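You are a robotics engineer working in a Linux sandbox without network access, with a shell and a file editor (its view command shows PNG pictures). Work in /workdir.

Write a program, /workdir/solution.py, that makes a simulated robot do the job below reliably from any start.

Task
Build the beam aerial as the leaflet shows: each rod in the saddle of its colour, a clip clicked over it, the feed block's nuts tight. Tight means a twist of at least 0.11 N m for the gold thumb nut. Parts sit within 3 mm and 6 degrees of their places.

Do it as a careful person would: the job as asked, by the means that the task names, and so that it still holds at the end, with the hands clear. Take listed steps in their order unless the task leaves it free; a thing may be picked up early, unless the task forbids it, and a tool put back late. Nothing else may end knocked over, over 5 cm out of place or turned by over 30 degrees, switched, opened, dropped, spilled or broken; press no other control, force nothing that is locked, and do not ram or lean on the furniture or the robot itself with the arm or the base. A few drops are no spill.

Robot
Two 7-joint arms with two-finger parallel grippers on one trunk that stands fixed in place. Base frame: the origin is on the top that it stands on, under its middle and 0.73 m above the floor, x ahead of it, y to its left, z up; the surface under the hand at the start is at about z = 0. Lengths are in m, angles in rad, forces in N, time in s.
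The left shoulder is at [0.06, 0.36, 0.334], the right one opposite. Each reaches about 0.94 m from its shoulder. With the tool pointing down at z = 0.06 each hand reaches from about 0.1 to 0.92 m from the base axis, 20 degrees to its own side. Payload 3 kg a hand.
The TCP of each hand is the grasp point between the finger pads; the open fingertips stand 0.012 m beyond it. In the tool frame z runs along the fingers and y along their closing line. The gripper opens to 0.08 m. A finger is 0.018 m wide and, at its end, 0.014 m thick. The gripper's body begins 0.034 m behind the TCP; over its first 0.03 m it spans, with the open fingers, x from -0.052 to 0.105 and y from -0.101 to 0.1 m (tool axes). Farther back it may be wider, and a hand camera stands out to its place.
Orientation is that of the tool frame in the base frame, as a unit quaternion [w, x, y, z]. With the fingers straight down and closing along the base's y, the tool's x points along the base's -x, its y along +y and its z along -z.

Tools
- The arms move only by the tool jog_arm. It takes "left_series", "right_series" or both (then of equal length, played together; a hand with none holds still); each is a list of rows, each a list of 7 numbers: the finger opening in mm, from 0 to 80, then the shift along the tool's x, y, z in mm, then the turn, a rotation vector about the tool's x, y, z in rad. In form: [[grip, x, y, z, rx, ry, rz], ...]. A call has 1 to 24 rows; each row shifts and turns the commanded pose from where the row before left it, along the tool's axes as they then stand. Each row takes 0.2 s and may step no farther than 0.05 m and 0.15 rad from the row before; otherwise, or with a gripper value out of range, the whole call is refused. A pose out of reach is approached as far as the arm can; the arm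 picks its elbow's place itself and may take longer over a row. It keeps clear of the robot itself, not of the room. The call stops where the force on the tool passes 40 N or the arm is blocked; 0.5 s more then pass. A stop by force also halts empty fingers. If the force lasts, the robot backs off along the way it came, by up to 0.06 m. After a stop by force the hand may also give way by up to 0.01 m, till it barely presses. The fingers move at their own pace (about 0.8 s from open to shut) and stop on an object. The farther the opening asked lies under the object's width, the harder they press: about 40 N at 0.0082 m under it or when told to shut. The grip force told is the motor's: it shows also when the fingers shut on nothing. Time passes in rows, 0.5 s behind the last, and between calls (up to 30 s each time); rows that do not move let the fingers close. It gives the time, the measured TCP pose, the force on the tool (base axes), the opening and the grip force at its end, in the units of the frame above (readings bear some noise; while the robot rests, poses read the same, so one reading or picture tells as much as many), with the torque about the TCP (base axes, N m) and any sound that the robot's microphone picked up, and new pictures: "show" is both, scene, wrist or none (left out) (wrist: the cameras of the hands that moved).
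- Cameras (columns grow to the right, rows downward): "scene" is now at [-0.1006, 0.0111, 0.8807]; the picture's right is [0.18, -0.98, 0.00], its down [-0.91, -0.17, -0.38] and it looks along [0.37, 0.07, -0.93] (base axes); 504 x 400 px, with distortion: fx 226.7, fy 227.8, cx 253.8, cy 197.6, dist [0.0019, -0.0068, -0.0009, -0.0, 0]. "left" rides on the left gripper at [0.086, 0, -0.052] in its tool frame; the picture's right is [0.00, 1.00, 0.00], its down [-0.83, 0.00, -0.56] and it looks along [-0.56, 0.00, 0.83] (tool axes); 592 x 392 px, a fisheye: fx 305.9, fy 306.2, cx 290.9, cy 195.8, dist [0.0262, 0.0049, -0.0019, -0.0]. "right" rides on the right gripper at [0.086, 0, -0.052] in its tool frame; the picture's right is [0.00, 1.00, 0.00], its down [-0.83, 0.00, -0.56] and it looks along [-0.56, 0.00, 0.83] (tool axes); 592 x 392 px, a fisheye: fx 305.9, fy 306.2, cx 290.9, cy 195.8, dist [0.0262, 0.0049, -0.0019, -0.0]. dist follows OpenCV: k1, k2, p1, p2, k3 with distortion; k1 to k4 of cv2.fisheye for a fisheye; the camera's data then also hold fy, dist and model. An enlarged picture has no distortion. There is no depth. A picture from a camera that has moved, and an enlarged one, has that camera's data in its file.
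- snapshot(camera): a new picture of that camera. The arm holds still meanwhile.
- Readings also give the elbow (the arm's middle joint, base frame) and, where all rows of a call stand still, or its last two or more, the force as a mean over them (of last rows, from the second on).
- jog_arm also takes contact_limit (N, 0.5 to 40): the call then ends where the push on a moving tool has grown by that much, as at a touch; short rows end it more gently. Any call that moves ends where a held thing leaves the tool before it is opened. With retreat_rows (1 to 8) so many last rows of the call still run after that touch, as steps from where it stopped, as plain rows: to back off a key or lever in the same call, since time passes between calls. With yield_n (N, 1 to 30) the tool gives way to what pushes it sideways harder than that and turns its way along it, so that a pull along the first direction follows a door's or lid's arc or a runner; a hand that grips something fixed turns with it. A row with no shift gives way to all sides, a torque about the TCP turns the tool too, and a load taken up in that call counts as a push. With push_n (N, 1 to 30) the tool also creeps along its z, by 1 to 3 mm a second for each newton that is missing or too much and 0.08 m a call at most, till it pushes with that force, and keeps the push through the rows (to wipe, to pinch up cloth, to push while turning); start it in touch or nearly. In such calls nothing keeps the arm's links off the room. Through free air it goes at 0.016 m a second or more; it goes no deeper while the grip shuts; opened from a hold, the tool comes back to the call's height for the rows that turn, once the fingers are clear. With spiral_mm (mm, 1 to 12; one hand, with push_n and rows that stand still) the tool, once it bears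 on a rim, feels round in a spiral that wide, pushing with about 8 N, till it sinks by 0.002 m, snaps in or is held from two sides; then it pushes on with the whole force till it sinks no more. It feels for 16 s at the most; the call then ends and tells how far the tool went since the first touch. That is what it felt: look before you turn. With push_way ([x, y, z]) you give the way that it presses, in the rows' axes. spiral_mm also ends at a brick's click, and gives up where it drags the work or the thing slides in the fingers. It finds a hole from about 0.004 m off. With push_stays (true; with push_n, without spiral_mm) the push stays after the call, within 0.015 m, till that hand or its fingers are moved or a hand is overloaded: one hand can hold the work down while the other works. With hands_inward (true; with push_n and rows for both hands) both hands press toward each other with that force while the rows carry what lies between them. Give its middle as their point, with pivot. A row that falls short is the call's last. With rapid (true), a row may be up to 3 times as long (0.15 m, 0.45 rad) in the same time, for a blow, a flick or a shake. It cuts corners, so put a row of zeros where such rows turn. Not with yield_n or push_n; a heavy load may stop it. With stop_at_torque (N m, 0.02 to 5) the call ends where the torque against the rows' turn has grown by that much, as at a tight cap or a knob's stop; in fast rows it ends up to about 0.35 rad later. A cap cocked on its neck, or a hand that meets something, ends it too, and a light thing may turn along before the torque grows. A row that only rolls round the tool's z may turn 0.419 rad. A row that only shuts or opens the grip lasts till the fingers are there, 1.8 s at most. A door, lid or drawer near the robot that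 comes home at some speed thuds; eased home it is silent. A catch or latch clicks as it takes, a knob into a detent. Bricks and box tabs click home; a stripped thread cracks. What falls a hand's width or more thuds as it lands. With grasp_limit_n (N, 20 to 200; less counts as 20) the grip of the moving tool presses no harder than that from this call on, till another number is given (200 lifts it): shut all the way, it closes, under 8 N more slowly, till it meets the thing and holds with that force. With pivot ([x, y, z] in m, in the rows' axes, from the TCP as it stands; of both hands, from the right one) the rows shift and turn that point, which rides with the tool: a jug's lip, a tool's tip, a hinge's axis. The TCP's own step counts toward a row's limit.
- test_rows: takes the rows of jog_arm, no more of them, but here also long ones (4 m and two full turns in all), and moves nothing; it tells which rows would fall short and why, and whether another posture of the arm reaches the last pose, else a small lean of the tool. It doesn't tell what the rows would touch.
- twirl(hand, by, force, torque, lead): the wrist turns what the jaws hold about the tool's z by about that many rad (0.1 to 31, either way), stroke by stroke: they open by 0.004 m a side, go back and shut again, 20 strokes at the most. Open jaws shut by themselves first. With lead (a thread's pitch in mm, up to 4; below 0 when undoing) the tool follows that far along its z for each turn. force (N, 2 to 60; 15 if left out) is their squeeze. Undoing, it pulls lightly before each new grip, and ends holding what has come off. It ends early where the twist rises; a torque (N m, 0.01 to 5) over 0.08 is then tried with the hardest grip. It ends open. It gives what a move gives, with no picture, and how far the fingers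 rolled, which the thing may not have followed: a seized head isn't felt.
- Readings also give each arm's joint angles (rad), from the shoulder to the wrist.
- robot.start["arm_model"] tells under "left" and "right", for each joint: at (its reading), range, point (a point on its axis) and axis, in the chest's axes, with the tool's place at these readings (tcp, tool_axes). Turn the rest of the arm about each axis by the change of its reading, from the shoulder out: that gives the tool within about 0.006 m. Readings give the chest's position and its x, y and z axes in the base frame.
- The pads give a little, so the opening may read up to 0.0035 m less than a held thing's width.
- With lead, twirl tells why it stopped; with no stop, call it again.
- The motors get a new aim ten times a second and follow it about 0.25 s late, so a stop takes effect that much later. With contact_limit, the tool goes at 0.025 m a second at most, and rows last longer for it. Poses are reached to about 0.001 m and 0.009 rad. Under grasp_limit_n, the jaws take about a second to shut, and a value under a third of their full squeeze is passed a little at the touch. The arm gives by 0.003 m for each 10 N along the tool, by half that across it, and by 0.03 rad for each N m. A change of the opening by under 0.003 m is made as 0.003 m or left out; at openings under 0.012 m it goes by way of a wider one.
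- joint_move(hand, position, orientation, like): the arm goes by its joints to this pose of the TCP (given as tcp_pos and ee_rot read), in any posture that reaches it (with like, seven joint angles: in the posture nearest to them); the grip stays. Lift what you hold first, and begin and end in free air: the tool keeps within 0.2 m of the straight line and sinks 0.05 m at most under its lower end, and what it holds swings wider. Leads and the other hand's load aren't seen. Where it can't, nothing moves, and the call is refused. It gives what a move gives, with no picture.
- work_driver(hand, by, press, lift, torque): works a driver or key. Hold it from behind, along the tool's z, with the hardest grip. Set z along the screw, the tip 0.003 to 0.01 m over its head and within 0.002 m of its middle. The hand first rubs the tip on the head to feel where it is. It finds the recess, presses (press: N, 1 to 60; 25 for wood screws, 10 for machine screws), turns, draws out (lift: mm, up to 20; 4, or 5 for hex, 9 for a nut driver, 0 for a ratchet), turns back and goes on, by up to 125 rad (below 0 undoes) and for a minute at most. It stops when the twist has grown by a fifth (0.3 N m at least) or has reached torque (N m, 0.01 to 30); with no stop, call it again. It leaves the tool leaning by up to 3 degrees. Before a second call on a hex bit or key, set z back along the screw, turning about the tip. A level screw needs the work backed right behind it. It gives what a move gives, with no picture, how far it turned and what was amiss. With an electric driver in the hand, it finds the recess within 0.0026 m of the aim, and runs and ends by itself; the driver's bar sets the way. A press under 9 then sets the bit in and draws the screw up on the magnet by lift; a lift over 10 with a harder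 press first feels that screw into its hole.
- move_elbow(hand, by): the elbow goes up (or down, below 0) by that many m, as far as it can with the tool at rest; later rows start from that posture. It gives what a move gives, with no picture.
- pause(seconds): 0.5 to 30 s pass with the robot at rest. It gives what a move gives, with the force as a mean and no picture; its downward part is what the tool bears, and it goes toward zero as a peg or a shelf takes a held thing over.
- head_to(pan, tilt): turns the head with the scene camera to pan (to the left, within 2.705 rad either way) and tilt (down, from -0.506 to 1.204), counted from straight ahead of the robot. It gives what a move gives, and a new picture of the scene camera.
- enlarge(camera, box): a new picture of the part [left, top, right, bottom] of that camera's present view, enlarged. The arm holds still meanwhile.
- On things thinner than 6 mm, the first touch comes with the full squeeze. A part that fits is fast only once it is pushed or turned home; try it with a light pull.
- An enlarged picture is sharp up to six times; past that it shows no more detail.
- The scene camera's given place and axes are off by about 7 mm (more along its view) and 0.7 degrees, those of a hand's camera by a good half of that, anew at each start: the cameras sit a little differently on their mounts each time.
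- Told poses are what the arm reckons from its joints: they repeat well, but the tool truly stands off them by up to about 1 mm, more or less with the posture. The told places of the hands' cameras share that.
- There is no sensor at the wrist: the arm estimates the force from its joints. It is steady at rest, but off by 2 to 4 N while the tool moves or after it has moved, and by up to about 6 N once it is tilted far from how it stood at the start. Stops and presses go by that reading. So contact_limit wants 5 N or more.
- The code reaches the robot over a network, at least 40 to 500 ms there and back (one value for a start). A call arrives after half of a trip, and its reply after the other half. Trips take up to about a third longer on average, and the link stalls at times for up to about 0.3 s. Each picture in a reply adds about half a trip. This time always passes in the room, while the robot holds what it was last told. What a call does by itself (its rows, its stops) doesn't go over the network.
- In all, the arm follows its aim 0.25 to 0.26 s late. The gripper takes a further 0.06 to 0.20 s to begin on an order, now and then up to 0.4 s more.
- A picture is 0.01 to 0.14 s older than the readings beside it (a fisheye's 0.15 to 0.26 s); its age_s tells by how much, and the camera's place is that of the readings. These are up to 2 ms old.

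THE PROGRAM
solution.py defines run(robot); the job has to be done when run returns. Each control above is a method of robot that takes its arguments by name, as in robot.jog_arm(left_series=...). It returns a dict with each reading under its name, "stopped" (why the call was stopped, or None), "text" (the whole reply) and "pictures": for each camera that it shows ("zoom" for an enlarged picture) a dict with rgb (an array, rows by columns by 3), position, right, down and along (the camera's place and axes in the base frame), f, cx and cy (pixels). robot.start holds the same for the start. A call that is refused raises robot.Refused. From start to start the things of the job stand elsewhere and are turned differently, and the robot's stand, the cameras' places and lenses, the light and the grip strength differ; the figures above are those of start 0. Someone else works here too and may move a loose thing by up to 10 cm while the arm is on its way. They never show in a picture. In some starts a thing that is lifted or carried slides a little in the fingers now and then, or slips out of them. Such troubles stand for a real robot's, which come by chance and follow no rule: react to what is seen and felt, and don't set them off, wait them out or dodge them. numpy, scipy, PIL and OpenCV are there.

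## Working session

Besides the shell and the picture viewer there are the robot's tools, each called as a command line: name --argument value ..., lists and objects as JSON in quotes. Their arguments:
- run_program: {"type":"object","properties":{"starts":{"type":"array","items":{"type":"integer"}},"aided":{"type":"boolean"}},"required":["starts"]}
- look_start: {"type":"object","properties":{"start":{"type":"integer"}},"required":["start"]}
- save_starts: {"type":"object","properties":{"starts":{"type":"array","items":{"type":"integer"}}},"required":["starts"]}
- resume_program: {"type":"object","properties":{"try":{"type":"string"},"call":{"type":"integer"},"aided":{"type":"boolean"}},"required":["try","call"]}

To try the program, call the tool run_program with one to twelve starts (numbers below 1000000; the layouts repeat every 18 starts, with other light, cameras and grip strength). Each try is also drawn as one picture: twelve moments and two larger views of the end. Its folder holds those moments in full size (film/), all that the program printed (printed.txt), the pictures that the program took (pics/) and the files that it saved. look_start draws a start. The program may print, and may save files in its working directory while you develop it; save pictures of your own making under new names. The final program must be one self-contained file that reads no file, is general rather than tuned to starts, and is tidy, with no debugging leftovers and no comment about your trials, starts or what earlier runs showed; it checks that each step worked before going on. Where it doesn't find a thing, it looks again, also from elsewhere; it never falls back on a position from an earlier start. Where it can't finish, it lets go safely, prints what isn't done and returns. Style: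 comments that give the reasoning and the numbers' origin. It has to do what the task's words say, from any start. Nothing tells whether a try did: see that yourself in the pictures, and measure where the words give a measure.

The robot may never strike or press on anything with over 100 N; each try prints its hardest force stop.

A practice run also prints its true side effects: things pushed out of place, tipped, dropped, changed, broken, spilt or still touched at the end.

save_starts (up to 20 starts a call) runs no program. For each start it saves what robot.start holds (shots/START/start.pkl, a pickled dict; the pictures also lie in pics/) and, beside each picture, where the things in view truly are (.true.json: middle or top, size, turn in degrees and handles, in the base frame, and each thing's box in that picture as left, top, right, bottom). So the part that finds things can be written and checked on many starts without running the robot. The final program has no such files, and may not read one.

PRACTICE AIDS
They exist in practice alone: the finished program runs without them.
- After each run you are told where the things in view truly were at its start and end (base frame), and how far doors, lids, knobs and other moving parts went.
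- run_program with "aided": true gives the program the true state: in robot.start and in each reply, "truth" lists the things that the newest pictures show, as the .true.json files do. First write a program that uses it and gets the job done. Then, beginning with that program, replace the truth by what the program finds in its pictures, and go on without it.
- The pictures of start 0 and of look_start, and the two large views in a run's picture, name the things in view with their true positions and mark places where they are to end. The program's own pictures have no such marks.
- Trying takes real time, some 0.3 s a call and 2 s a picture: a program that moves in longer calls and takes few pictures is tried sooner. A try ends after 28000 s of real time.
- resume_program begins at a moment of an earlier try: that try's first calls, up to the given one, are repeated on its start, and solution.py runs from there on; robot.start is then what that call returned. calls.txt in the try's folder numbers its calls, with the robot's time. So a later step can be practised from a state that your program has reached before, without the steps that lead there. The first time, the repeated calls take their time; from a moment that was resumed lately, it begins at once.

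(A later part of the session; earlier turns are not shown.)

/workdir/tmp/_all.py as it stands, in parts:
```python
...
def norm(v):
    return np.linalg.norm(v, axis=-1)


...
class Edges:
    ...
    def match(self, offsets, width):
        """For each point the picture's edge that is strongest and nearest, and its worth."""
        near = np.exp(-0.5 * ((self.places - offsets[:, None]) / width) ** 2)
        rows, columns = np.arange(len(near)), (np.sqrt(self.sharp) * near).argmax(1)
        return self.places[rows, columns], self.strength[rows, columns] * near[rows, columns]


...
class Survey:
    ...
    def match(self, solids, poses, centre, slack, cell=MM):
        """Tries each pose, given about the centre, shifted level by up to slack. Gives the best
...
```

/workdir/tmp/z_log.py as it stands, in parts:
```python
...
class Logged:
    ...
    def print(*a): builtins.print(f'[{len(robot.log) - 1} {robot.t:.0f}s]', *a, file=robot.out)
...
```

View /workdir/tmp/a.png

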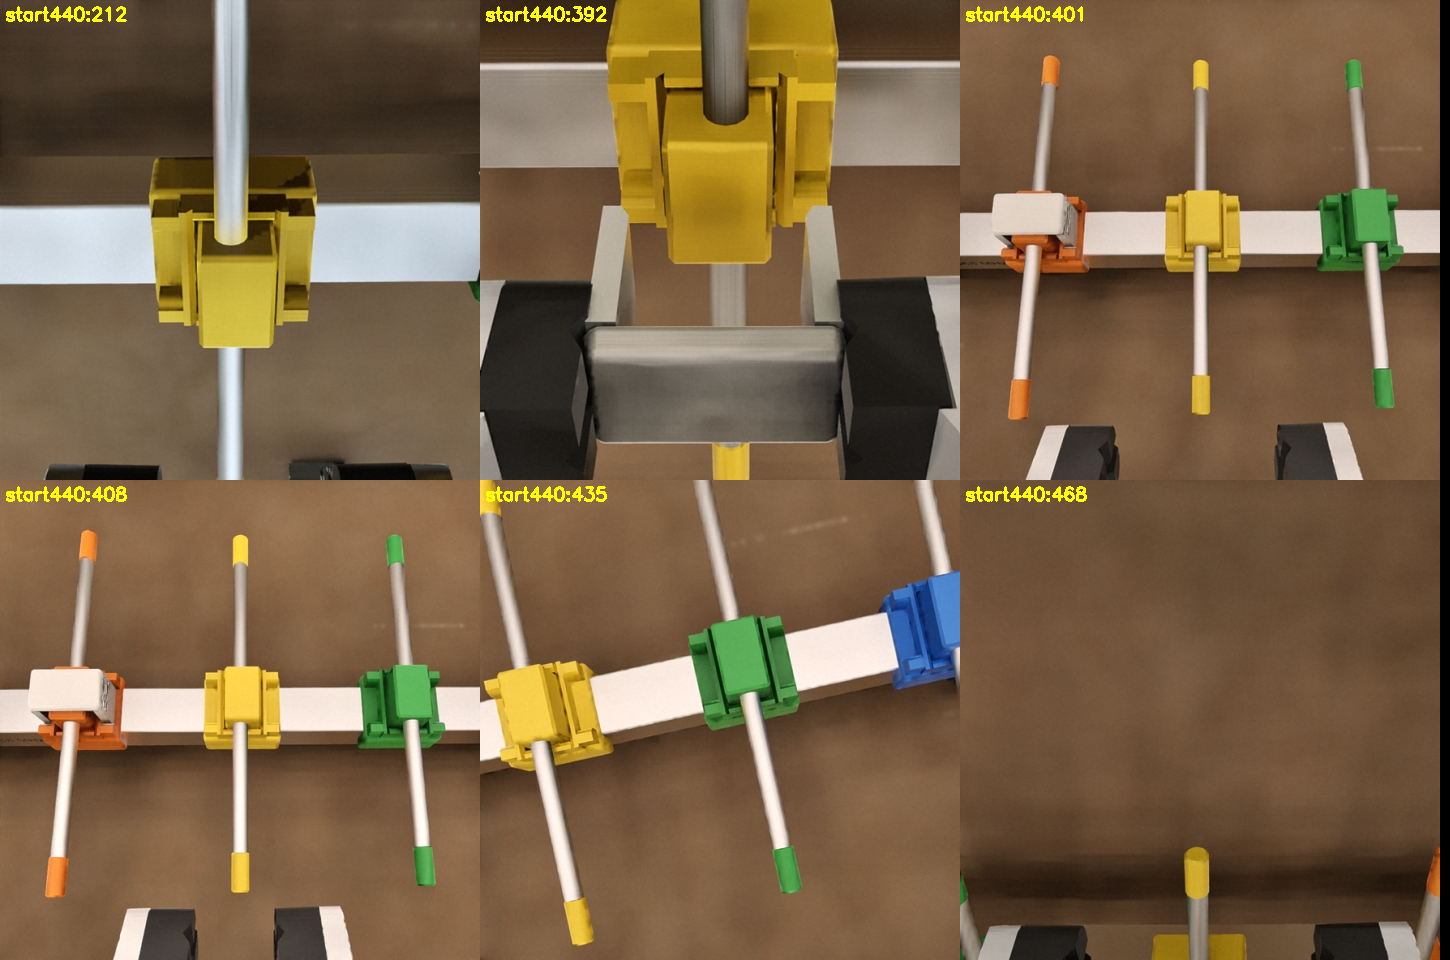

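```bash
cd /workdir; cat src/k_sight.py
```

```text
# ----------------------------------------------------------------------------------------
# Looking: the boom and the leaflet first, then the cameras' errors, then the parts.
# ----------------------------------------------------------------------------------------

SADDLES = [solid for solid in SHAPES["boom"] if solid.stuff in COLOURS and solid.reach > 0.02]
BOOM_ROOM = box((-258, 232), 30, (30, WALL), "pale")
MOSAIC_ZOOM = 4  # gives about a pixel to the mm on the bench
# Big and gaudy parts are looked for first, so that a rod's tip isn't taken for a nut, nor its
# shaft for a clip. Each has the stuff and the size of the blob that gives it away.
MARKS = {"block": ("black", 0.03), **{colour: (colour, 0.016) for colour in COLOURS},
         "nut": ("gold", 0.016), "clip": ("steel", 0.024)}
# A find's worth is its score times the share of its outline that a fit bears out. That is 0.5
# to 0.8 for a part in plain view, about 0.25 in glaring sun, and under 0.3 for a stray blob.
SURE, DOUBTFUL = 0.33, 0.17


def lying(kind):
    """The ways a part can lie on the bench, the likeliest first, each at all its yaws."""
    if kind == "clip":  # on its side, its legs, its back or one leg
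        ways = [((90, 0), 360, 15), ((0, 0), 180, 15), ((180, 0), 180, 15), ((0, 90), 360, 15)]
    elif kind == "nut":
        ways = [((0, 0), 1, 1), ((180, 0), 1, 1), ((90, 0), 360, 20)]
    else:
        ways = [((0, 0), 180, 4)]
    return [[resting(kind, turn(z=yaw * DEG) @ turn(x * DEG, y * DEG)) for yaw in range(0, span, step)]
            for (x, y), span, step in ways]


LYING = {kind: lying(kind) for kind in MARKS}


def level_spread(length, angle):
    return [length, length, 0, 0, 0, angle]


def tinted(survey, kind, T):
    """How far, from 0 to 1, the colours bear out a find by edges. The sun leaves a part its
    colour only on the sides, a tenth of what is seen; in shade a clip's back can look black."""
    stuff = SHAPES[kind][0].stuff
    solids = [solid for solid in SHAPES[kind] if solid.stuff == stuff]
    own, *others = survey.shares(solids, T, [stuff, *COLOURS])
    if stuff in ("steel", "black"):
        return ramp(own, 0.1, 0.25)
    return ramp(own, 0.02, 0.12) * (own > 0.8 * max(others))


def identify(survey, kind, centre, slack, favoured=None):
    """The worth and the pose of the best find of that kind near the centre, by its colours or,
    if these leave doubt, by its edges. Of two ways of lying that look alike, the favoured
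    pose's wins, or else the likeliest."""
    solids, best = SHAPES[kind], (0.0, None)
    up = (LYING[kind][0][0] if favoured is None else favoured)[2, :3]
    for way in (survey.match, survey.trace):
        matches = [way(solids, poses, centre * [1, 1, 0], slack) for poses in LYING[kind]]
        for score, T in matches:
            if score < max(0.28, 0.72 * max(score for score, _ in matches)):
                continue
            angle = {"clip": 14, "nut": 14 * (abs(T[2, 2]) < 0.5)}.get(kind, 4) * DEG
            for size in (1, 0.4):
                T, share = fit(survey.view, solids, T, level_spread(3.5 * MM * size, angle * size),
                               blockers=survey.blockers)
            if way == survey.trace:  # Edges are thin, so it is the fitted pose's score that counts.
                score = way(solids, [T], np.zeros(3), MM)[0] * tinted(survey, kind, T)
            alike = np.abs(T[2, :2] ** 2 - up[:2] ** 2).max() < 0.5 or kind == "nut"
            worth = score * share * (1.0 if alike and abs(T[2, 2] - up[2]) < 0.5 else 0.92)
            best = max(best, (worth, T), key=lambda found: found[0])
        if best[0] > 0.55:
            break
    return best


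def place_boom(view, table, guess, blockers):
    """The boom's pose in the view of a camera that may be 30 mm off, and the share found."""
    turns = [turn(z=bearing(guess[:3, 0]) + a * DEG) for a in (-2, -1, 0, 1, 2)]
    T = Survey(view, table).match(SADDLES, turns, guess[:3, 3] * [1, 1, 0], 0.032, 2 * MM)[1]
    for length, angle in ((10 * MM, 1.5 * DEG), (2 * MM, 0.7 * DEG)):
        T, share = fit(view, SHAPES["boom"], T, [length] * 3 + [angle] * 3, blockers=blockers)
    return T, share


def distance_to(cells):
    return 0.01 * cv2.distanceTransform((~cells).astype(np.uint8), cv2.DIST_L2, 3)


class Bench:
    """A map of the bench in cells of 10 mm, with the boom in its middle."""

    def __init__(self, room):
        self.room = room
        steps = np.arange(-100, 100) * 0.01
        self.cells = carry(room.boom, np.stack(np.meshgrid(steps, steps, [0]), -1)[:, :, 0])
        self.bare, self.taken, self.top = np.zeros((3, *self.cells.shape[:2]), bool)
        self.free = None  # how far round each cell a part can be set down

    def index(self, points):
        local = carry(inverse(self.room.boom), points)
        return tuple(np.rint(local[..., k] / 0.01 + 100).astype(int).clip(0, 199) for k in (1, 0))

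    def shown(self, survey):
        """The cells that are near enough, and seen steeply enough, to find a part on them."""
        sight = self.cells - survey.view.eye
        return ((survey.view.f[0] / norm(sight) > 650) & (unit(sight)[..., 2] < -0.45)
                & (survey.at("seen", self.cells) > 0.99))

    def note_top(self, survey):
        """The top is the rectangle round the broad bare stretches that hang together at the boom.
        The bench's pale rim, widened to a cell, parts it from brown things beyond."""
        maps, view = survey.maps, survey.view
        size = int(0.006 * view.f[0] / view.eye[2]) * 2 + 1
        maps["bare"] = cv2.erode(np.maximum(maps["table"], 1 - maps["seen"]), np.ones((size, size)))
        self.bare |= (self.shown(survey) & (survey.at("bare", self.cells) > 0.5)
                      & (self.room.wall_gap(self.cells) > 0))
        labels = cv2.connectedComponents((distance_to(~self.bare) > 0.025).astype(np.uint8))[1]
        rows, columns = np.nonzero(np.isin(labels, labels[70:130, 70:130]) & (labels > 0))
        self.top[rows.min() - 2:rows.max() + 3, columns.min() - 2:columns.max() + 3] = True

    def note_clutter(self, survey):
        """Takes in a survey from which all known things are hidden. Strange things are those that
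        are left, if they are bigger than a part that is still to be found."""
        room = self.room
        plain = survey.at("table", self.cells) + survey.at("pale", self.cells)
        self.taken |= self.shown(survey) & (plain < 0.3)
        strange = self.taken & ~self.bare & (distance_to(~self.top) > 0.015)
        known = cKDTree(np.vstack([carry(T, SKINS[kind])[:, :2] for kind, T in room.things()]))
        strange[strange] = known.query(self.cells[strange][:, :2])[0] > 0.03
        _, labels, stats, _ = cv2.connectedComponentsWithStats(strange.astype(np.uint8))
        strange &= stats[labels, cv2.CC_STAT_AREA] > 20
        room.clutter = np.vstack([self.cells[strange] + z * UP for z in (0.01, 0.03, 0.05, 0.07)])
        # Holes of up to 50 mm are where known parts lay. Keep well off edges and strange things.
        level = distance_to(distance_to(self.bare) > 0.026) > 0.026
        self.free = np.minimum(distance_to(~level), distance_to(strange | ~self.top) - 0.07)

    def spots(self):
        return self.cells[::3, ::3][self.free[::3, ::3] > 0.045]

    def bears(self, points):
        return self.free[self.index(points)].min() > 0.015


class Sight:
    def __init__(self, robot, room, arms):
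        self.robot, self.room, self.arms = robot, room, arms
        self.scene, self.fix = robot.start["pictures"]["scene"], None
        self.table = table_colour(self.scene["rgb"])
        self.bench = None
        self.phantoms = []  # kinds and places of finds that a close look didn't bear out

    def turn_head(self, pan, tilt):
        self.scene = self.robot.head_to(pan=pan, tilt=tilt)["pictures"]["scene"]
        self.table = table_colour(self.scene["rgb"])

    def survey(self, view, arm=None, without=None):
        """The survey of the head's view or the arm's, less the robot and all known things."""
        survey = Survey(view, arm.table if arm else self.table)
        links = [[column[:5 if each is arm else 7] for column in each.chain.links(each.joints)]
                 for each in self.arms]
        survey.hide([], 0, [np.concatenate(column) for column in zip(*links)])
        survey.hide([], 0 if without else 14 * MM, self.room.trunk)
        survey.hide(self.room.solids(without), 2.5 * MM)
        survey.hide(arm.solids() if arm else [], 1 * MM)
        return survey

    def find_fixtures(self):
        """Finds the boom and the leaflet in the head's picture, turning the head if need be. That
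        is good to 20 mm before the camera is calibrated, which is enough to move the arms."""
        room = self.room
        for head in (None, (0, 1.2), (0.5, 1.0), (-0.5, 1.0)):
            if head:
                self.turn_head(*head)
            survey = Survey(View(self.scene, self.fix), self.table)
            score, boom = find_boom(survey)
            if score < 0.3:  # A stray blob of one colour gives a sixth.
                continue
            room.boom = boom if self.fix is None else room.boom
            turns = [turn(z=bearing(boom[:3, 0]) + a * DEG) for a in range(-12, 13, 3)]
            T = boom @ shift(y=0.2)  # It stands somewhere behind the boom and faces it.
            for slack in (0.24, 0.03):
                score, T = survey.match(SHAPES["leaflet"], turns, T[:3, 3], slack, 6 * MM)
            if score > 0.35:
                room.leaflet = fit(survey.view, SHAPES["leaflet"], T, level_spread(0.015, 3 * DEG))[0]
                return
        raise Setback("the boom and the leaflet aren't to be seen")

    def calibrate_hand(self, arm):
        """Looks at the boom from four sides, two heights and both ends; that tells the camera's
        error on its mount from the boom's pose."""
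        room, stands = self.room, []
        parked = arm.other.chain.links(arm.other.park)
        for side in range(4):
            choices = []
            for x in (-0.14, -0.05, 0.04, 0.12):
                T = downward(carry(room.boom, (x, 0, 0.13 + 0.07 * (side % 2))),
                             bearing(room.boom[:3, 0]) + side * np.pi / 2)
                found = room.gap(carry(T, hand_points(0.08)), parked).min() > 0.02 and arm.posture(T, spare=0.2)
                if found:
                    choices.append((found[0] + (2 if side < 2 else -2) * x, found[1]))
            stands += sorted(choices, key=lambda pair: pair[0])[:1]
        seen = []
        for _, joints in sorted(stands, key=lambda pair: -pair[1][6]):
            try:
                arm.travel(joints)
            except Setback:
                continue
            along = (arm.tcp - room.boom)[:3, 3] @ room.boom[:3, 0]
            view = arm.look(carry(room.boom, [(along + x, 0, 0.05) for x in (-0.11, 0.11)]))
            arm.table = table_colour(view.rgb)
            T, share = place_boom(view, arm.table, room.boom, arm.solids())
            if share > 0.4:
                seen.append((view, T, arm.solids()))
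        if len(seen) < 2:
            raise Setback(f"the {arm.hand} hand's camera doesn't see the boom")
        arm.fix, arm.boom = calibrate(*zip(*seen))

    def mosaic(self):
        """The head's view of the bench within the arms' reach, put together from enlarged tiles."""
        view = View(self.scene, self.fix)
        ground = np.array([(x, y, z) for x in np.arange(-0.06, 0.9, 0.02)
                           for y in np.arange(-0.74, 0.75, 0.02) for z in (0, 0.04)])
        ground = ground[(self.room.wall_gap(ground) > 0) & (norm(ground) < 0.9)]
        pixels = view.project(ground).clip(0, view.size - 1)
        low, high = pixels.min(0), pixels.max(0)
        focal = MOSAIC_ZOOM * view.f[0]
        centre, size = MOSAIC_ZOOM * (view.centre - low), (MOSAIC_ZOOM * (high - low)).astype(int)
        lens = {name: self.scene[name] for name in ("position", "right", "down", "along")}
        lens.update(f=focal, cx=centre[0], cy=centre[1], rgb=np.zeros((size[1], size[0], 3), np.uint8))
        flat = (np.stack(np.meshgrid(*map(np.arange, size)), -1) - centre) / focal
        points = carry(view.told, np.dstack([flat, np.ones(size[::-1])]))
        counts = np.ceil(size / view.size[0]).astype(int)
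        for index in itertools.product(*map(range, counts)):
            first, last = size * index // counts, size * np.add(index, 1) // counts
            # Tiles overlap a little, since the enlarged picture is free of the lens's distortion.
            frame = np.r_[low + first / MOSAIC_ZOOM - 4, low + last / MOSAIC_ZOOM + 4]
            frame = frame.clip(0, np.tile(view.size, 2)).astype(int).tolist()
            tile = View(self.robot.enlarge(camera="scene", box=frame)["pictures"]["zoom"])
            part = np.s_[first[1]:last[1], first[0]:last[0]]
            lens["rgb"][part] = cv2.remap(tile.rgb, tile.project(points[part]).astype(np.float32), None,
                                          cv2.INTER_CUBIC, borderMode=cv2.BORDER_REPLICATE)
        return View(lens, self.fix)

    def overview(self):
        """Parks the arms and looks for the missing parts from the head. The first time, the
        boom, whose pose the hands have measured, calibrates the head's camera."""
        for arm in self.arms:
            arm.retire()
        self.turn_head(0, 1.2)
        view = self.mosaic()
        if self.bench is None:
            T, share = place_boom(view, self.table, self.room.boom, [])
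            self.fix = calibrate([view], [T], [[]], self.room.boom)[0] if share > 0.4 else np.eye(4)
            view = View(view.picture, self.fix)
            self.bench = Bench(self.room)
        self.find_fixtures()
        return self.gather(self.survey(view))

    def missing(self, kind):
        return sum(seat.kind == kind for seat in SEATS) - sum(part.kind == kind for part in self.room.parts)

    def within_reach(self, points):
        """The robot stands at the bench's front edge, and an arm reaches 0.94 m. The leaflet's
        pale corners would pass for clips."""
        room = self.room
        reach = np.min([norm(points - arm.chain.shoulder) for arm in self.arms], 0)
        return ((points[..., 0] > -0.03) & (reach < 0.94) & (room.wall_gap(points) > 0)
                & (capsule_gap(points, *room.trunk) > -0.01)
                & (LEAFLET_ROOM.gap(carry(inverse(room.leaflet), points + 5 * MM * UP)) > 5 * MM))

    def close_up(self, arm, kind, T, without=None):
        """The survey of an enlarged picture of a part at T, by the arm's camera or the head's."""
        corners = carry(T, CORNERS[kind])
        points = np.vstack([corners + 0.018 * way for way in np.r_[np.eye(3)[:2], -np.eye(3)[:2]]])
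        view = arm.look(points) if arm else enlarged(
            self.robot, "scene", View(self.scene, self.fix), points, self.fix)
        return self.survey(view, arm, without)

    def take_finds(self, survey, arm, kind, places, slack):
        """Notes the missing parts of a kind that lie at the places. A doubtful find gets a
        second look, enlarged, which is sharper and is exposed for that spot."""
        finds = [identify(survey, kind, place, slack) for place in places]
        done, looks = [part.pose[:3, 3] for part in self.room.loose(kind)], 0
        for worth, T in sorted(finds, key=lambda found: -found[0]):
            if worth < DOUBTFUL or not self.missing(kind):
                break
            at, seen = T[:3, 3], survey
            if not self.within_reach(at) or any(norm(other - at) < 0.016 for other in done):
                continue
            done.append(at)
            strikes = sum(other == kind and norm(place - at) < 0.012 for other, place in self.phantoms)
            need = SURE + 0.09 * min(strikes, 2)
            if looks < 4 and not (worth > need + 0.1 and survey.on_bench(SHAPES[kind], T)):
                looks, seen = looks + 1, self.close_up(arm, kind, T)
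                print("doubt", kind, round(worth, 2), T[:3, 3])
                worth, T = identify(seen, kind, at, 0.012)
            if worth > need and seen.on_bench(SHAPES[kind], T) and self.within_reach(T[:3, 3]):
                print("found", kind, round(worth, 2), T[:3, 3], T[2, :3].round())
                self.room.parts.append(Part(kind, T))
                survey.hide([(SHAPES[kind], T)], 2.5 * MM)

    def gather(self, survey, arm=None):
        """Notes the missing parts that the survey shows: by their colours, and failing that, by
        knots of edges. Gives the cells that it shows clearly."""
        bench = self.bench
        bench.note_top(survey)

        def on_bench(places):
            return list(places[self.within_reach(places) & bench.top[bench.index(places)]])

        for kind, (stuff, size) in MARKS.items():
            if not self.missing(kind):
                continue
            blobs = on_bench(survey.blobs(stuff, 0.01, size))
            if kind in COLOURS:  # A blob may be a rod's tip, with the hub hidden.
                blobs += [(a + b) / 2 for a, b in itertools.combinations(blobs[:6], 2)
                          if abs(norm(a - b) - (ROD_LENGTH[kind] - 14) * MM) < 0.01]
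            self.take_finds(survey, arm, kind, blobs[:24], 0.4 * size)
        for kind in filter(self.missing, MARKS):
            self.take_finds(survey, arm, kind, on_bench(survey.knots(0.008))[:24], 0.02)
        bench.note_clutter(survey)
        return distance_to(~bench.shown(survey)) > 0.02

    def all_found(self):
        return not any(self.missing(kind) for kind in MARKS)

    def best_stand(self, odds):
        """The arm, and its posture, whose camera has most of the odds in view; and those cells."""
        room, some = self.room, odds > 0.02 * odds.max()
        some[1::2] = some[:, 1::2] = False
        cells, stands = self.bench.cells[some] + 0.008 * UP, []
        walls = [([BOOM_ROOM], room.boom), (SHAPES["leaflet"], room.leaflet)]
        spots = self.bench.cells[30:135:10, 30:175:10][self.bench.top[30:135:10, 30:175:10]]
        for spot, yaw in itertools.product(spots[spots[:, 0] > 0.08], range(0, 360, 45)):
            T = downward(spot + 0.19 * UP, yaw * DEG)
            view = self.arms[0].camera_at(T)
            near = np.nonzero((norm(cells - view.eye) < 0.4) & view.shows(view.project(cells), 25))[0]
            rays = view.eye + np.linspace(0.3, 0.95, 5)[:, None, None] * (cells[near] - view.eye)
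            near = near[~hidden(view.eye, cells[near], walls) & (capsule_gap(rays, *room.trunk).min(0) > 0)]
            stands.append((odds[some][near].sum(), T, cells[near]))
        choices = []
        for gain, T, cells in sorted(stands, key=lambda stand: -stand[0]):
            if not gain or (choices and gain < 0.7 * max(choice[0] for choice in choices)):
                break
            for arm in self.arms:
                parked = arm.other.chain.links(arm.other.park)
                found = room.gap(carry(T, hand_points(0.08)), parked).min() > 0.02 and arm.posture(T, spare=0.15)
                if found and found[0] < 1.5:
                    choices.append((gain * (0.75 if arm.stands_at(arm.park) else 1), arm, found[1], cells))
        return max(choices, key=lambda choice: choice[0])[1:] if choices else None

    def comb(self, odds, views, found):
        """Looks with the hands' cameras where the odds of a find are best, till found()."""
        odds = odds * self.within_reach(self.bench.cells)
        for _ in range(views):
            stand = None if found() else self.best_stand(odds)
            if stand is None:
                return
            arm, joints, cells = stand
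            odds[cKDTree(cells).query(self.bench.cells, distance_upper_bound=0.03)[0] < 1] *= 0.3
            try:
                arm.travel(joints)
            except Setback:
                continue
            odds[self.gather(self.survey(arm.look(), arm), arm)] *= 0.05

    def search(self, found, near=None):
        """Looks for missing parts till found(): first near a place, if one is given; then from the
        head; then with the hands, above all where the head doesn't see."""
        for arm in self.arms:
            if not found() and not arm.stands_at(arm.park) and self.bench:
                arm.rise()
                self.gather(self.survey(arm.look(), arm), arm)
        if near is not None:
            self.comb(np.exp(-0.5 * (norm((self.bench.cells - near)[..., :2]) / 0.08) ** 2), 2, found)
        if not found():
            seen = self.overview()
            odds = np.exp(-0.5 * (norm(self.bench.cells - self.room.boom[:3, 3]) / 0.25) ** 2)
            self.comb(odds * np.where(seen, 0.03, 1), 14, found)

    def examine(self, arm, part):
        """Measures a loose part from close by. One that isn't there is struck off the list."""
        kind, expected = part.kind, part.pose
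        survey = self.close_up(arm, kind, expected, part)
        aloft = expected[2, 3] - resting(kind, expected)[2, 3] > 3 * MM
        spread = [4 * MM] * 3 + [8 * DEG] * 3 if aloft else level_spread(4 * MM, 8 * DEG)
        T, share = fit(survey.view, SHAPES[kind], expected, spread, blockers=survey.blockers)
        # Of a part that is mostly hidden, or lies on the aerial, only the edges can tell. Over
        # 0.75 of its outline is borne out if it is there, and up to 0.6 by chance.
        finds = [(1.5 * (share - 0.47), T)]
        if not aloft:
            finds.append(identify(survey, kind, expected[:3, 3], 0.014, expected))
        worth, T = max(finds, key=lambda found: found[0])
        print("examine", part.kind, arm.hand, round(worth, 2), T is not None and ((T - part.pose)[:3, 3] / MM, T[2, :3]), round(share, 2))
        if worth < 0.8 * SURE:
            self.strike_off(part)
            raise Setback(f"the {kind} part isn't where it was seen")
        part.pose = T

    def strike_off(self, part):
        self.room.parts.remove(part)
        self.phantoms.append((part.kind, part.pose[:3, 3]))
```

```bash
cd /workdir; cat src/j_plan.py
```

```text
# ----------------------------------------------------------------------------------------
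# Planning the next move of a part. A part that can be taken from straight above goes to its
# seat. One that lies awkwardly is first moved to open bench; one on its side is tipped upright.
# ----------------------------------------------------------------------------------------

SIZE = {kind: np.ptp(corners, axis=0) for kind, corners in CORNERS.items()}
PLAY = 10 * MM  # how much wider than the part the jaws open


class Grasp:
    """A way to take a resting part. gripped is the part's pose once the jaws have shut. If it
    were set down on the same spot, the tool would end at down and the part at rest."""

    def __init__(self, cost, tool, width, opening, gripped, down=None, rest=None):
        self.cost, self.tool, self.width, self.opening = cost, tool, width, min(opening, 0.08)
        self.gripped = gripped
        self.down = tool if down is None else down
        self.rest = gripped if rest is None else rest
        self.grip = inverse(tool) @ gripped


def fitting_grasps(kind, P):
    """Grasps from above, with the fingertips high enough to clear the seat. The block is taken
    beside its rods, across its width; the others across their x. A slight lean keeps the wrist
    off the shoulder where a saddle stands close before it."""
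    if P[2, 2] < 0.9:
        return
    if kind == "block":
        places = [((x, 0, 8), yaw, 0, 28) for x in (-22, 22) for yaw in (90, 270)]
    elif kind == "nut":
        places = [((0, 0, 9), yaw, 0, 17.5) for yaw in range(0, 360, 30)]
    else:
        height, width = (10.5, 27) if kind == "clip" else (12.5, 14)
        places = [((0, 0, height), yaw, lean, width) for lean in (0, 14, -14) for yaw in (0, 180)]
    for at, yaw, lean, width in places:
        # It leans about a line 8 mm beyond the TCP, where the pads bear.
        tool = downward(np.array(at) * MM, yaw * DEG) @ about(8 * MM * UP, (0, lean * DEG, 0))
        tool = shift(z=abs(lean) / 10 * MM) @ tool
        yield Grasp(abs(lean) / 35, P @ tool, width * MM, width * MM + PLAY, P)


def tipping_grasps(kind, P):
    """Grasps that turn a clip or nut by a quarter towards upright. The hand can lean 50 degrees
    with its camera up and 30 with it down before it nears the bench; the part falls the last 10."""
    if P[2, 2] > 0.9:
        return
    if P[2, 2] > -0.9:
        tops = [unit(P[:3, 2] * [1, 1, 0])]
    else:
        tops = [(P @ turn(z=a * DEG))[:3, 1] for a in range(0, 360, 30 if kind == "nut" else 180)]
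    middle = P[:3, 3]
    for top, lean in itertools.product(tops, (50 * DEG, -30 * DEG)):
        axis = np.cross(top, UP)
        rest = resting(kind, about(middle, 90 * DEG * axis) @ P)
        tipped = resting(kind, about(middle, 80 * DEG * axis) @ P)
        # The TCP is 17.5 mm up both before and after, which keeps the fingertips 3 mm up.
        at = middle + (17.5 * MM - middle[2]) * UP + (17.5 * MM - rest[2, 3]) * top
        tool = downward(at, bearing(axis) + np.pi * (lean > 0)) @ turn(y=lean)
        width = np.ptp(carry(P, CORNERS[kind]) @ axis)
        yield Grasp(0.2 * (lean < 0), tool, width, width + PLAY, P, tipped @ inverse(P) @ tool, rest)


def holds(kind, P):
    """Where the jaws can hold a part just to move it: cost, place and closing line in the part's
    frame, width, the most skew in degrees, and how high up the fingertips may be (all in mm)."""
    x, y, z = np.eye(3)
    if kind == "nut" and abs(P[2, 2]) > 0.9:
        return [(0, 0 * x, spun(z, a * DEG)[0], 17.5, 0, 10) for a in range(0, 180, 15)]
    if kind == "nut":
        return [(0, 0 * x, unit(np.cross(P[2, :3], z)), 17.5, 24, 7), (0.3, 0 * x, z, 13, 24, 10)]
    if kind == "clip":  # A pad fits between its legs, so across them it is taken at one leg.
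        found = [(0, 0 * x, x, 27, 24, 12)]
        found += [(0.4, s * 11 * x, line, width, 12, 12)
                  for s in (-1, 1) for line, width in ((y, 16), (z, 20.6))]
        return [hold for hold in found if abs(P[2, :3] @ hold[2]) < 0.5]
    if kind == "block":
        return ([(0, s * 24 * x, y, 28, 12, 10) for s in (-1, 1)] + [(0.3, 0 * x, x, 68, 0, 10)]
                + [(0.4 + abs(s) / 100, s * y, x, 6, 36, 7) for s in (-74, -55, -30, 30, 55, 74)])
    end = ROD_LENGTH[kind] / 2 - 8
    return [(0, 0 * x, x, 14, 24, 11)] + [(0.2 + abs(s) / 200, s * y, x, 7, 36, 7)
                                          for s in (-end, -45, -25, 25, 45, end)]


def side_grasps(kind, P):
    """Grasps at the holds, the plainest first. Leaning and rolling keep the hand's wide body off
    the boom; a skewed grasp turns the part as the jaws shut."""
    places = holds(kind, P)
    choices = [(hold[0] + (lean / 50) ** 2 + (roll / 14) ** 2 + (skew / 24) ** 2, k, flip, lean, roll, skew)
               for k, hold in enumerate(places) for flip in (0, 180) for lean in (0, 18, 34, 48, -15, -28)
               for skew in range(-hold[4], hold[4] + 1, 12) for roll in (0, -5, 5, -9, 9, -13, 13)]
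    for cost, k, flip, lean, roll, skew in sorted(choices):
        _, place, line, width, _, highest = places[k]
        at, opening = carry(P, place * MM), max((width + 0.4 * abs(skew)) * MM + PLAY, 0.018)
        # The outer edge of the lower finger, 14 mm thick, starts 2.7 mm over the bench. The upper
        # one of a rolled hand must still come down beside the part as the jaws shut.
        if 2.7 + (14 + opening / MM / 2 + width / 2) * np.sin(abs(roll) * DEG) > highest:
            continue
        tool = (downward(at, bearing(P[:3, :3] @ line) + (flip + skew) * DEG)
                @ turn(x=roll * DEG) @ turn(y=lean * DEG) @ shift(z=-6 * MM))
        tips = carry(tool, hand_points(opening)[HAND_TRAVEL[:, 1] != 0])[:, 2].min()
        yield Grasp(cost, shift(z=2.7 * MM - tips) @ tool, width * MM, opening, about(at, skew * DEG * UP) @ P)


def end_grasps(kind, P):
    """A rod close alongside the boom leaves the hand no room across it. It is taken by the ends
    of its hub, with the fingertips 1.2 mm off the shaft; leaning, they cover 5 mm of a corner."""
    for lean, flip in itertools.product((34, 45, -28), (0, 180)) if kind in COLOURS else ():
        tool = downward(P[:3, 3], bearing(P[:3, 1]) + flip * DEG) @ turn(y=lean * DEG)
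        yield Grasp(2.0, tool @ shift(z=-16.2 * MM), 22 * MM, 22 * MM + PLAY, P)


def moving_grasps(kind, P):
    """All grasps that are good enough to move a part, the plainest first."""
    return heapq.merge(side_grasps(kind, P), end_grasps(kind, P), key=lambda grasp: grasp.cost)


class Move:
    """One pick and place. Ways are lists of poses that start low and end at travel height."""

    def __init__(self, part, arm, grasp, cost, joints, way_in, way_out):
        self.part, self.arm, self.grasp, self.cost, self.joints = part, arm, grasp, cost, joints
        self.way_in, self.way_out = way_in, way_out
        self.seated = None  # the part's pose in the boom's frame, if it goes to its seat
        self.rest = self.way_down = self.way_off = None  # else its next pose on the bench
        self.next_joints = None


class Planner:
    def __init__(self, room, arms, bench, barred, part, seat):
        self.room, self.arms, self.part, self.kind = room, arms, part, part.kind
        self.seat, self.bench, self.barred = seat, bench, barred
        last = max(k for k, other in enumerate(SEATS) if other.kind == part.kind)
        self.now, self.later = room.cloud(part), room.cloud(part, SEATS[:last])
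        self.seatings = {}

    def free(self, way, opening, cloud, margin):
        """Whether the hand can follow the way without touching the bench or what lies on it."""
        if carry(way[0], hand_points(opening))[:, 2].min() < 1.5 * MM:
            return False
        near = cloud.data[cloud.query_ball_point(way[0][:3, 3], 0.17)]
        steps = [way[0]] + [T for A, B in zip(way, way[1:]) for T in between(A, B, 0.012, 0.1)]
        return all(hand_gap(T, opening, near) > margin for T in steps)

    def approach(self, tool, opening, P, cloud, margin):
        """The open hand's way up from a part at P: back along the fingers first, or straight."""
        if hand_gap(tool, opening, carry(P, SKINS[self.kind])) < 1 * MM:
            return None
        for back in (0.025, 0.0) if tool[2, 2] > -0.99 else (0.0,):
            way = [tool, tool @ shift(z=-back)]
            way.append(raised(way[-1], hand_points(opening)))
            if self.free(way, opening, cloud, margin):
                return way
        return None

    def carried(self, grasp):
        return np.vstack([hand_points(grasp.width), carry(grasp.grip, CORNERS[self.kind])])

    def departure(self, grasp, cloud, margin):
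        """The way out with the part: straight up, or first level out from under the boom, with a
        turn if the part is hemmed in."""
        held = carry(grasp.grip, SKINS[self.kind])
        at_rest = cloud.query(carry(self.part.pose, SKINS[self.kind]))[0].min()
        # Between two skins the distance reads up to 2.5 mm too long.
        need = min(margin + 2.5 * MM, at_rest - 0.5 * MM)
        low = shift(z=3 * MM) @ grasp.tool
        for spin, length in itertools.product((0, 20, -20, 40, -40), (0, 0.025, 0.05, 0.08, 0.12)):
            for a in range(0, 360 if length else 1, 30):
                slide = length * (self.room.boom @ turn(z=a * DEG))[:3, 0]
                out = pose(slide) @ about(low[:3, 3], spin * DEG * UP) @ low
                passed = itertools.chain(
                    (shift(z=z * MM) @ out for z in (36, 24, *range(0, 80, 4))),
                    (T for B in [out] for T in between(low, B, 0.004, 0.03)))
                if all(cloud.query(carry(T, held), distance_upper_bound=0.02)[0].min() > need
                       for T in passed):
                    way = [low, out, raised(out, self.carried(grasp))]
                    if self.free(way, grasp.width, cloud, min(margin, 2 * MM)):
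                        return way
        return None

    def reach(self, arm, ways, outlines, easy):
        """The arm's cost and joints for ways that begin at one pose, or None. Where easy, with
        enough in hand that a part some mm off its place can still be reached."""
        other = arm.other.chain.links(arm.other.park)
        for way, outline in zip(ways, outlines):
            points = np.vstack([carry(T, outline) for T in way])
            if self.room.gap(points, other).min() < 0.012 * easy:
                return None
        found = arm.posture(ways[0][0], [way[1:] for way in ways], 0.2 if easy else 0.12)
        return found if found and found[0] < (1.0 if easy else 3.0) else None

    def takes(self, grasp, P, arms, margin, easy=False, later=False):
        """A move for each of the arms that can take the part at P with the grasp, now or when the
        part's turn has come."""
        cloud = self.later if later else self.now
        way_in = self.approach(grasp.tool, grasp.opening, P, cloud, margin)
        if way_in is None:
            return []
        arms = [arm for arm in arms if norm(grasp.tool[:3, 3] - arm.chain.shoulder) < 0.95
                and not self.barred(arm, grasp.tool)]
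        arms = [arm for arm in arms if self.reach(arm, [way_in], [hand_points(grasp.opening)], easy)]
        way_out = arms and self.departure(grasp, cloud, margin)
        if not way_out or self.view_of(arms[0], way_in[-1], P) < 0.5:
            return []
        moves = []
        for arm in arms:
            found = self.reach(arm, [way_in, way_out], [hand_points(grasp.opening), self.carried(grasp)], easy)
            if found:
                # Time counts a little: a rad of travel takes 1.5 s.
                cost = grasp.cost + found[0] + 0.1 * np.abs(found[1] - arm.joints).max()
                cost += 0.4 * (not arm.other.stands_at(arm.other.park)) - 0.3 * arm.is_near(way_in[-1])
                moves.append(Move(self.part, arm, grasp, cost, found[1], way_in, way_out))
        return moves

    def view_of(self, arm, T, P):
        """The share of the part that the camera would see with the tool at T."""
        view, points = arm.camera_at(T), carry(P, SKINS[self.kind][::5])
        things = [(SHAPES[kind], T) for kind, T in self.room.things(self.part)
                  if kind == "boom" or T[2, 3] > 0.03]
        return np.mean(view.shows(view.project(points)) & ~hidden(view.eye, points, things))

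    def seating(self, arm, grip):
        """The easiest way for the arm to hold the part over its seat: cost, joints and pose."""
        if self.kind == "nut":  # round, so any grip comes to the same
            grip = inverse(downward(inverse(grip)[:3, 3], 0))
        key = arm.hand, tuple(np.round(grip, 3).ravel())
        if key not in self.seatings:
            found = []
            for yaw in range(0, 360, 90 if self.kind == "nut" else 180):
                tool = self.room.boom @ self.seat.pose @ turn(z=yaw * DEG) @ inverse(grip)
                outline = np.vstack([hand_points(0.04), carry(grip, CORNERS[self.kind])])
                reach = not self.barred(arm, tool) and self.reach(
                    arm, [[tool, raised(tool, outline)]], [outline], False)
                if reach and reach[0] < 1.5:
                    found.append((*reach, tool))
            self.seatings[key] = found
        return self.seatings[key]

    def fittings(self, P, arms, margin, easy=False):
        """Moves that take the part from P to its seat."""
        for grasp in fitting_grasps(self.kind, P):
            able = [arm for arm in arms if self.seating(arm, grasp.grip)]
            for move in self.takes(grasp, P, able, margin, easy, easy) if able else []:
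                cost, move.next_joints, tool = min(
                    self.seating(move.arm, grasp.grip),
                    key=lambda found: found[0] + 0.1 * np.abs(found[1] - move.joints).max())
                move.cost += cost + 0.1 * np.abs(move.next_joints - move.joints).max()
                move.seated = inverse(self.room.boom) @ tool @ grasp.grip
                yield move

    def ready(self, P, arms):
        """Whether one of the arms can easily get the part further from P."""
        tippings = (self.takes(grasp, P, arms, 8 * MM, True, True) for grasp in tipping_grasps(self.kind, P))
        return any(self.fittings(P, arms, 8 * MM, True)) or any(tippings)

    def stage(self, move):
        """Finds the move a spot on the bench from which the part is ready to go on, if
        possible in the same hand. Tells whether there is one."""
        arm, grasp = move.arm, move.grasp
        here, goal = grasp.rest[:3, 3] * [1, 1, 0], (self.room.boom @ self.seat.pose)[:3, 3]
        spots = self.bench.spots()
        # The hand wants about 0.13 m from tall things and 0.09 m from other parts, and an arm
        # is at ease about 0.5 m from its shoulder.
        tall = self.later.data[:, 2] > 0.025
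        to_tall, to_low = (cKDTree(self.later.data[some, :2]).query(spots[:, :2])[0] for some in (tall, ~tall))
        to_tall = np.minimum(to_tall, capsule_gap(spots, *self.room.trunk) - 0.03)
        effort = (0.4 * norm(spots - here) + 0.3 * norm(spots - goal)
                  + 0.6 * ramp(to_tall, 0.13, 0.03) + 0.4 * ramp(to_low, 0.09, 0.03)
                  + 2 * ramp(np.abs(norm((spots - arm.chain.shoulder)[:, :2]) - 0.52), 0.1, 0.6))
        yaws = np.arange(-180, 180, 30) * DEG
        effort = effort[:, None] + 0.03 * np.abs(yaws)
        effort += np.random.default_rng(0).uniform(0, 0.25, effort.shape)  # for variety early on
        fallback, tried = None, 0
        for index in np.argsort(effort, axis=None)[:1500]:
            level = pose(spots[index // len(yaws)], yaws[index % len(yaws)] * UP) @ pose(-here)
            rest, tool = level @ grasp.rest, level @ grasp.down
            points = carry(rest, SKINS[self.kind][::4])
            if self.later.query(points, distance_upper_bound=0.03)[0].min() < 0.025 or not self.bench.bears(points):
                continue
            way = self.approach(tool, grasp.opening, level @ grasp.down @ grasp.grip, self.now, 8 * MM)
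            if way is None or self.barred(arm, tool):
                continue
            down = [tool, raised(tool, self.carried(grasp))]
            found = self.reach(arm, [down, way], [self.carried(grasp), hand_points(grasp.opening)], False)
            tried += 1
            if found and found[0] < 2:
                choice = rest, down, way, found[1]
                if self.ready(rest, [arm]):
                    fallback = choice
                    break
                if fallback is None and self.ready(rest, [arm.other]):
                    fallback = choice
            if tried > (50 if fallback else 200):
                break
        if fallback:
            move.rest, move.way_down, move.way_off, move.next_joints = fallback
        return bool(fallback)

    def best(self, grasps, margin):
        """The cheapest move with one of the grasps that has a spot to go to."""
        moves = []
        for grasp in grasps:
            if len(moves) > 11 or (moves and grasp.cost > min(move.cost for move in moves) - 0.3):
                break
            moves += self.takes(grasp, self.part.pose, self.arms, margin)
        return next((move for move in sorted(moves, key=lambda move: move.cost)[:4]
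                     if self.stage(move)), None)

    def fitting_move(self, most=3.5):
        moves = [move for move in self.fittings(self.part.pose, self.arms, 4 * MM) if move.cost < most]
        return min(moves, key=lambda move: move.cost, default=None)

    def tipping_move(self):
        return self.best(tipping_grasps(self.kind, self.part.pose), 5 * MM)

    def clearing_move(self):
        P = self.part.pose
        return self.best(moving_grasps(self.kind, P), 5 * MM) or self.best(moving_grasps(self.kind, P), 2 * MM)

    def gets_shut_in(self):
        """Whether the steps before the part's turn would make it harder to get at."""
        P = self.part.pose
        if self.later.query(carry(P, SKINS[self.kind]))[0].min() > 0.13:
            return False

        def plainest(most, later):
            grasps = itertools.takewhile(lambda grasp: grasp.cost < most, moving_grasps(self.kind, P))
            return next((grasp.cost for grasp in grasps
                         if self.takes(grasp, P, self.arms, 5 * MM, later=later)), None)

        cost = plainest(2.5, False)
        return cost is None or plainest(max(0.6, cost + 0.2), True) is None
```

```bash
cd /workdir; python3 - <<'E'
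import glob,re,numpy as np,os
np.set_printoptions(precision=2,suppress=True,linewidth=170)
R=[]
for f in sorted(glob.glob('runs/0[12]*/out.txt')):
    if f<'runs/017': continue
    for l in open(f):
        m=re.match(r'\[(\d+) .*in place (\w+) \[(.*), (.*)\] \[(.*)\] (.*)',l)
        if m: R.append((f[5:-8],int(m[1]),m[2],float(m[3]),float(m[4]),np.array(m[5].split(),float),float(m[6])))
print(len(R))
for k in ('block','nut','clip','rod'):
    S=[r for r in R if r[2]==k or (k=='rod' and r[2] not in('block','nut','clip'))]
    print(k,len(S),'share',np.percentile([r[3] for r in S],[0,2,50]),'gain',np.percentile([r[4]-r[3] for r in S],[50,90,98,100]),'dist',np.percentile([np.linalg.norm(r[5]) for r in S],[50,98,100]),'ang',np.percentile([r[6] for r in S],[50,98,100]))
for r in R:
    if r[4]>r[3]+0.06 or np.linalg.norm(r[5])>1.8 or r[6]>3.8 or r[3]<0.48: print(r)
E
```

```text
698
block 34 share [0.83 0.83 0.88] gain [0.   0.02 0.04 0.05] dist [0.84 1.36 1.4 ] ang [0.6  0.97 1.1 ]
nut 68 share [0.64 0.68 0.73] gain [0.01 0.03 0.06 0.06] dist [0.69 1.28 1.39] ang [1.2  1.67 1.7 ]
clip 186 share [0.72 0.74 0.83] gain [0.   0.05 0.06 0.08] dist [0.16 0.56 0.81] ang [0.7  1.73 2.1 ]
rod 410 share [0.54 0.65 0.8 ] gain [0.   0.03 0.07 0.11] dist [0.54 1.15 3.16] ang [1.8 2.7 4. ]
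('017_start1', 528, 'red', 0.8, 0.87, array([-0.06, -0.82,  0.58]), 0.9)
('017_start2', 399, 'clip', 0.75, 0.82, array([0.07, 0.3 , 0.55]), 0.7)
('017_start7', 317, 'red', 0.82, 0.88, array([ 0.02, -0.6 ,  0.43]), 2.5)
('019_start3', 502, 'clip', 0.8, 0.87, array([-0.01,  0.05,  0.5 ]), 0.1)
('019_start4', 301, 'orange', 0.82, 0.89, array([ 0.17, -0.42,  0.32]), 2.4)
('019_start6', 412, 'yellow', 0.82, 0.88, array([ 0.17, -0.09,  0.45]), 2.0)
('019_start8', 321, 'red', 0.74, 0.83, array([-0.25,  0.59,  0.66]), 1.2)
('019_start9', 300, 'red', 0.72, 0.81, array([-0.41, -0.82,  0.7 ]), 3.6)
('020_start362', 357, 'yellow', 0.84, 0.9, array([-0.2 , -0.24,  0.41]), 2.0)
('020_start371', 368, 'orange', 0.8, 0.87, array([0.21, 0.1 , 0.2 ]), 2.3)
('020_start371', 399, 'yellow', 0.76, 0.83, array([ 0.19, -0.19,  0.16]), 2.2)
('020_start373', 372, 'yellow', 0.76, 0.83, array([ 0.29, -0.11,  0.83]), 0.6)
('020_start375', 302, 'red', 0.75, 0.86, array([0.45, 0.25, 0.81]), 2.9)
('020_start375', 308, 'clip', 0.74, 0.81, array([-0.03, -0.08,  0.14]), 0.1)
('021_start379', 266, 'red', 0.78, 0.85, array([-0.22, -0.28,  0.35]), 2.2)
('021_start391', 360, 'red', 0.79, 0.87, array([ 0.32, -0.06,  0.32]), 2.1)
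('021_start429', 510, 'clip', 0.76, 0.84, array([ 0.03, -0.04,  0.03]), 0.6)
('021_start440', 392, 'yellow', 0.58, 0.67, array([-0.41,  2.28, -2.14]), 4.0)
```

```bash
cd /workdir/tmp; export OMP_NUM_THREADS=1 OPENBLAS_NUM_THREADS=1; cat drops.py | head -40; python3 drops.py 017 018 019 020 021 2>&1 | cut -c1-170 | head -70
```

```text
from exam import *
for d in sorted(sum((glob.glob(f'/workdir/runs/{b}_*') for b in sys.argv[1:]),[])):
    run=d.split('/')[-1]; lines=open(d+'/out.txt').read().split('\n'); L=pickle.load(open(d+'/log.pkl','rb')); B=LAY[int(run.split('start')[1])%18]['boom']; picks=0
    for i,l in enumerate(lines):
        if '] grasp' in l: picks+=1; kg=int(l[1:l.index(' ')]); kind=l.split()[3]
        if '] MOVE' in l: hand=l.split()[4]; seat='seat' in l; P=np.array(re.findall(NUM,re.findall(r'\[([^\]]*)\]',l)[-2]),float); mk=l.split()[3]
        lost='slipped' in l; gone="didn't shut" in l or ("isn't where" in l and float(lines[i-1].split()[5])<0.03 and 'shut' not in ''.join(lines[i-3:i]))
        if lost or gone:
            k=int(l[1:l.index(' ')]); f=next((x for x in lines[i:] if '] found '+mk in x),None)
            at=np.array(re.findall(NUM,re.findall(r'\[([^\]]*)\]',f)[1]),float) if f else np.full(3,np.nan)
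            if lost:
                r=L[k][2]; p=np.array(r[hand+'_tcp_pos']); print(run[-3:],k,'SLIP',kind,'pick',picks,'seat' if seat else 'bench',f"dt {r['t']-L[kg][2]['t']:.1f} z {p[2]:.2f} from pick {norm((p-P)[:2]):.2f} flew {norm((at-p)[:2]):.2f} ends",carry(inverse(B),at)[:2].round(2))
            else: print(run[-3:],k,'MOVED',mk,'pick',picks,f'by {norm((at-P)[:2]):.2f}',carry(inverse(B),P)[:2].round(2),carry(inverse(B),at)[:2].round(2))
rt0 120 SLIP clip pick 4 bench dt 16.1 z 0.13 from pick 0.45 flew 0.67 ends [ 0.23 -0.11]
Traceback (most recent call last):
  File "/workdir/tmp/drops.py", line 7, in <module>
    lost='slipped' in l; gone="didn't shut" in l or ("isn't where" in l and float(lines[i-1].split()[5])<0.03 and 'shut' not in ''.join(lines[i-3:i]))
                                                                                  ~~~~~~~~~~~~~~~~~~^^^
IndexError: list index out of range
```

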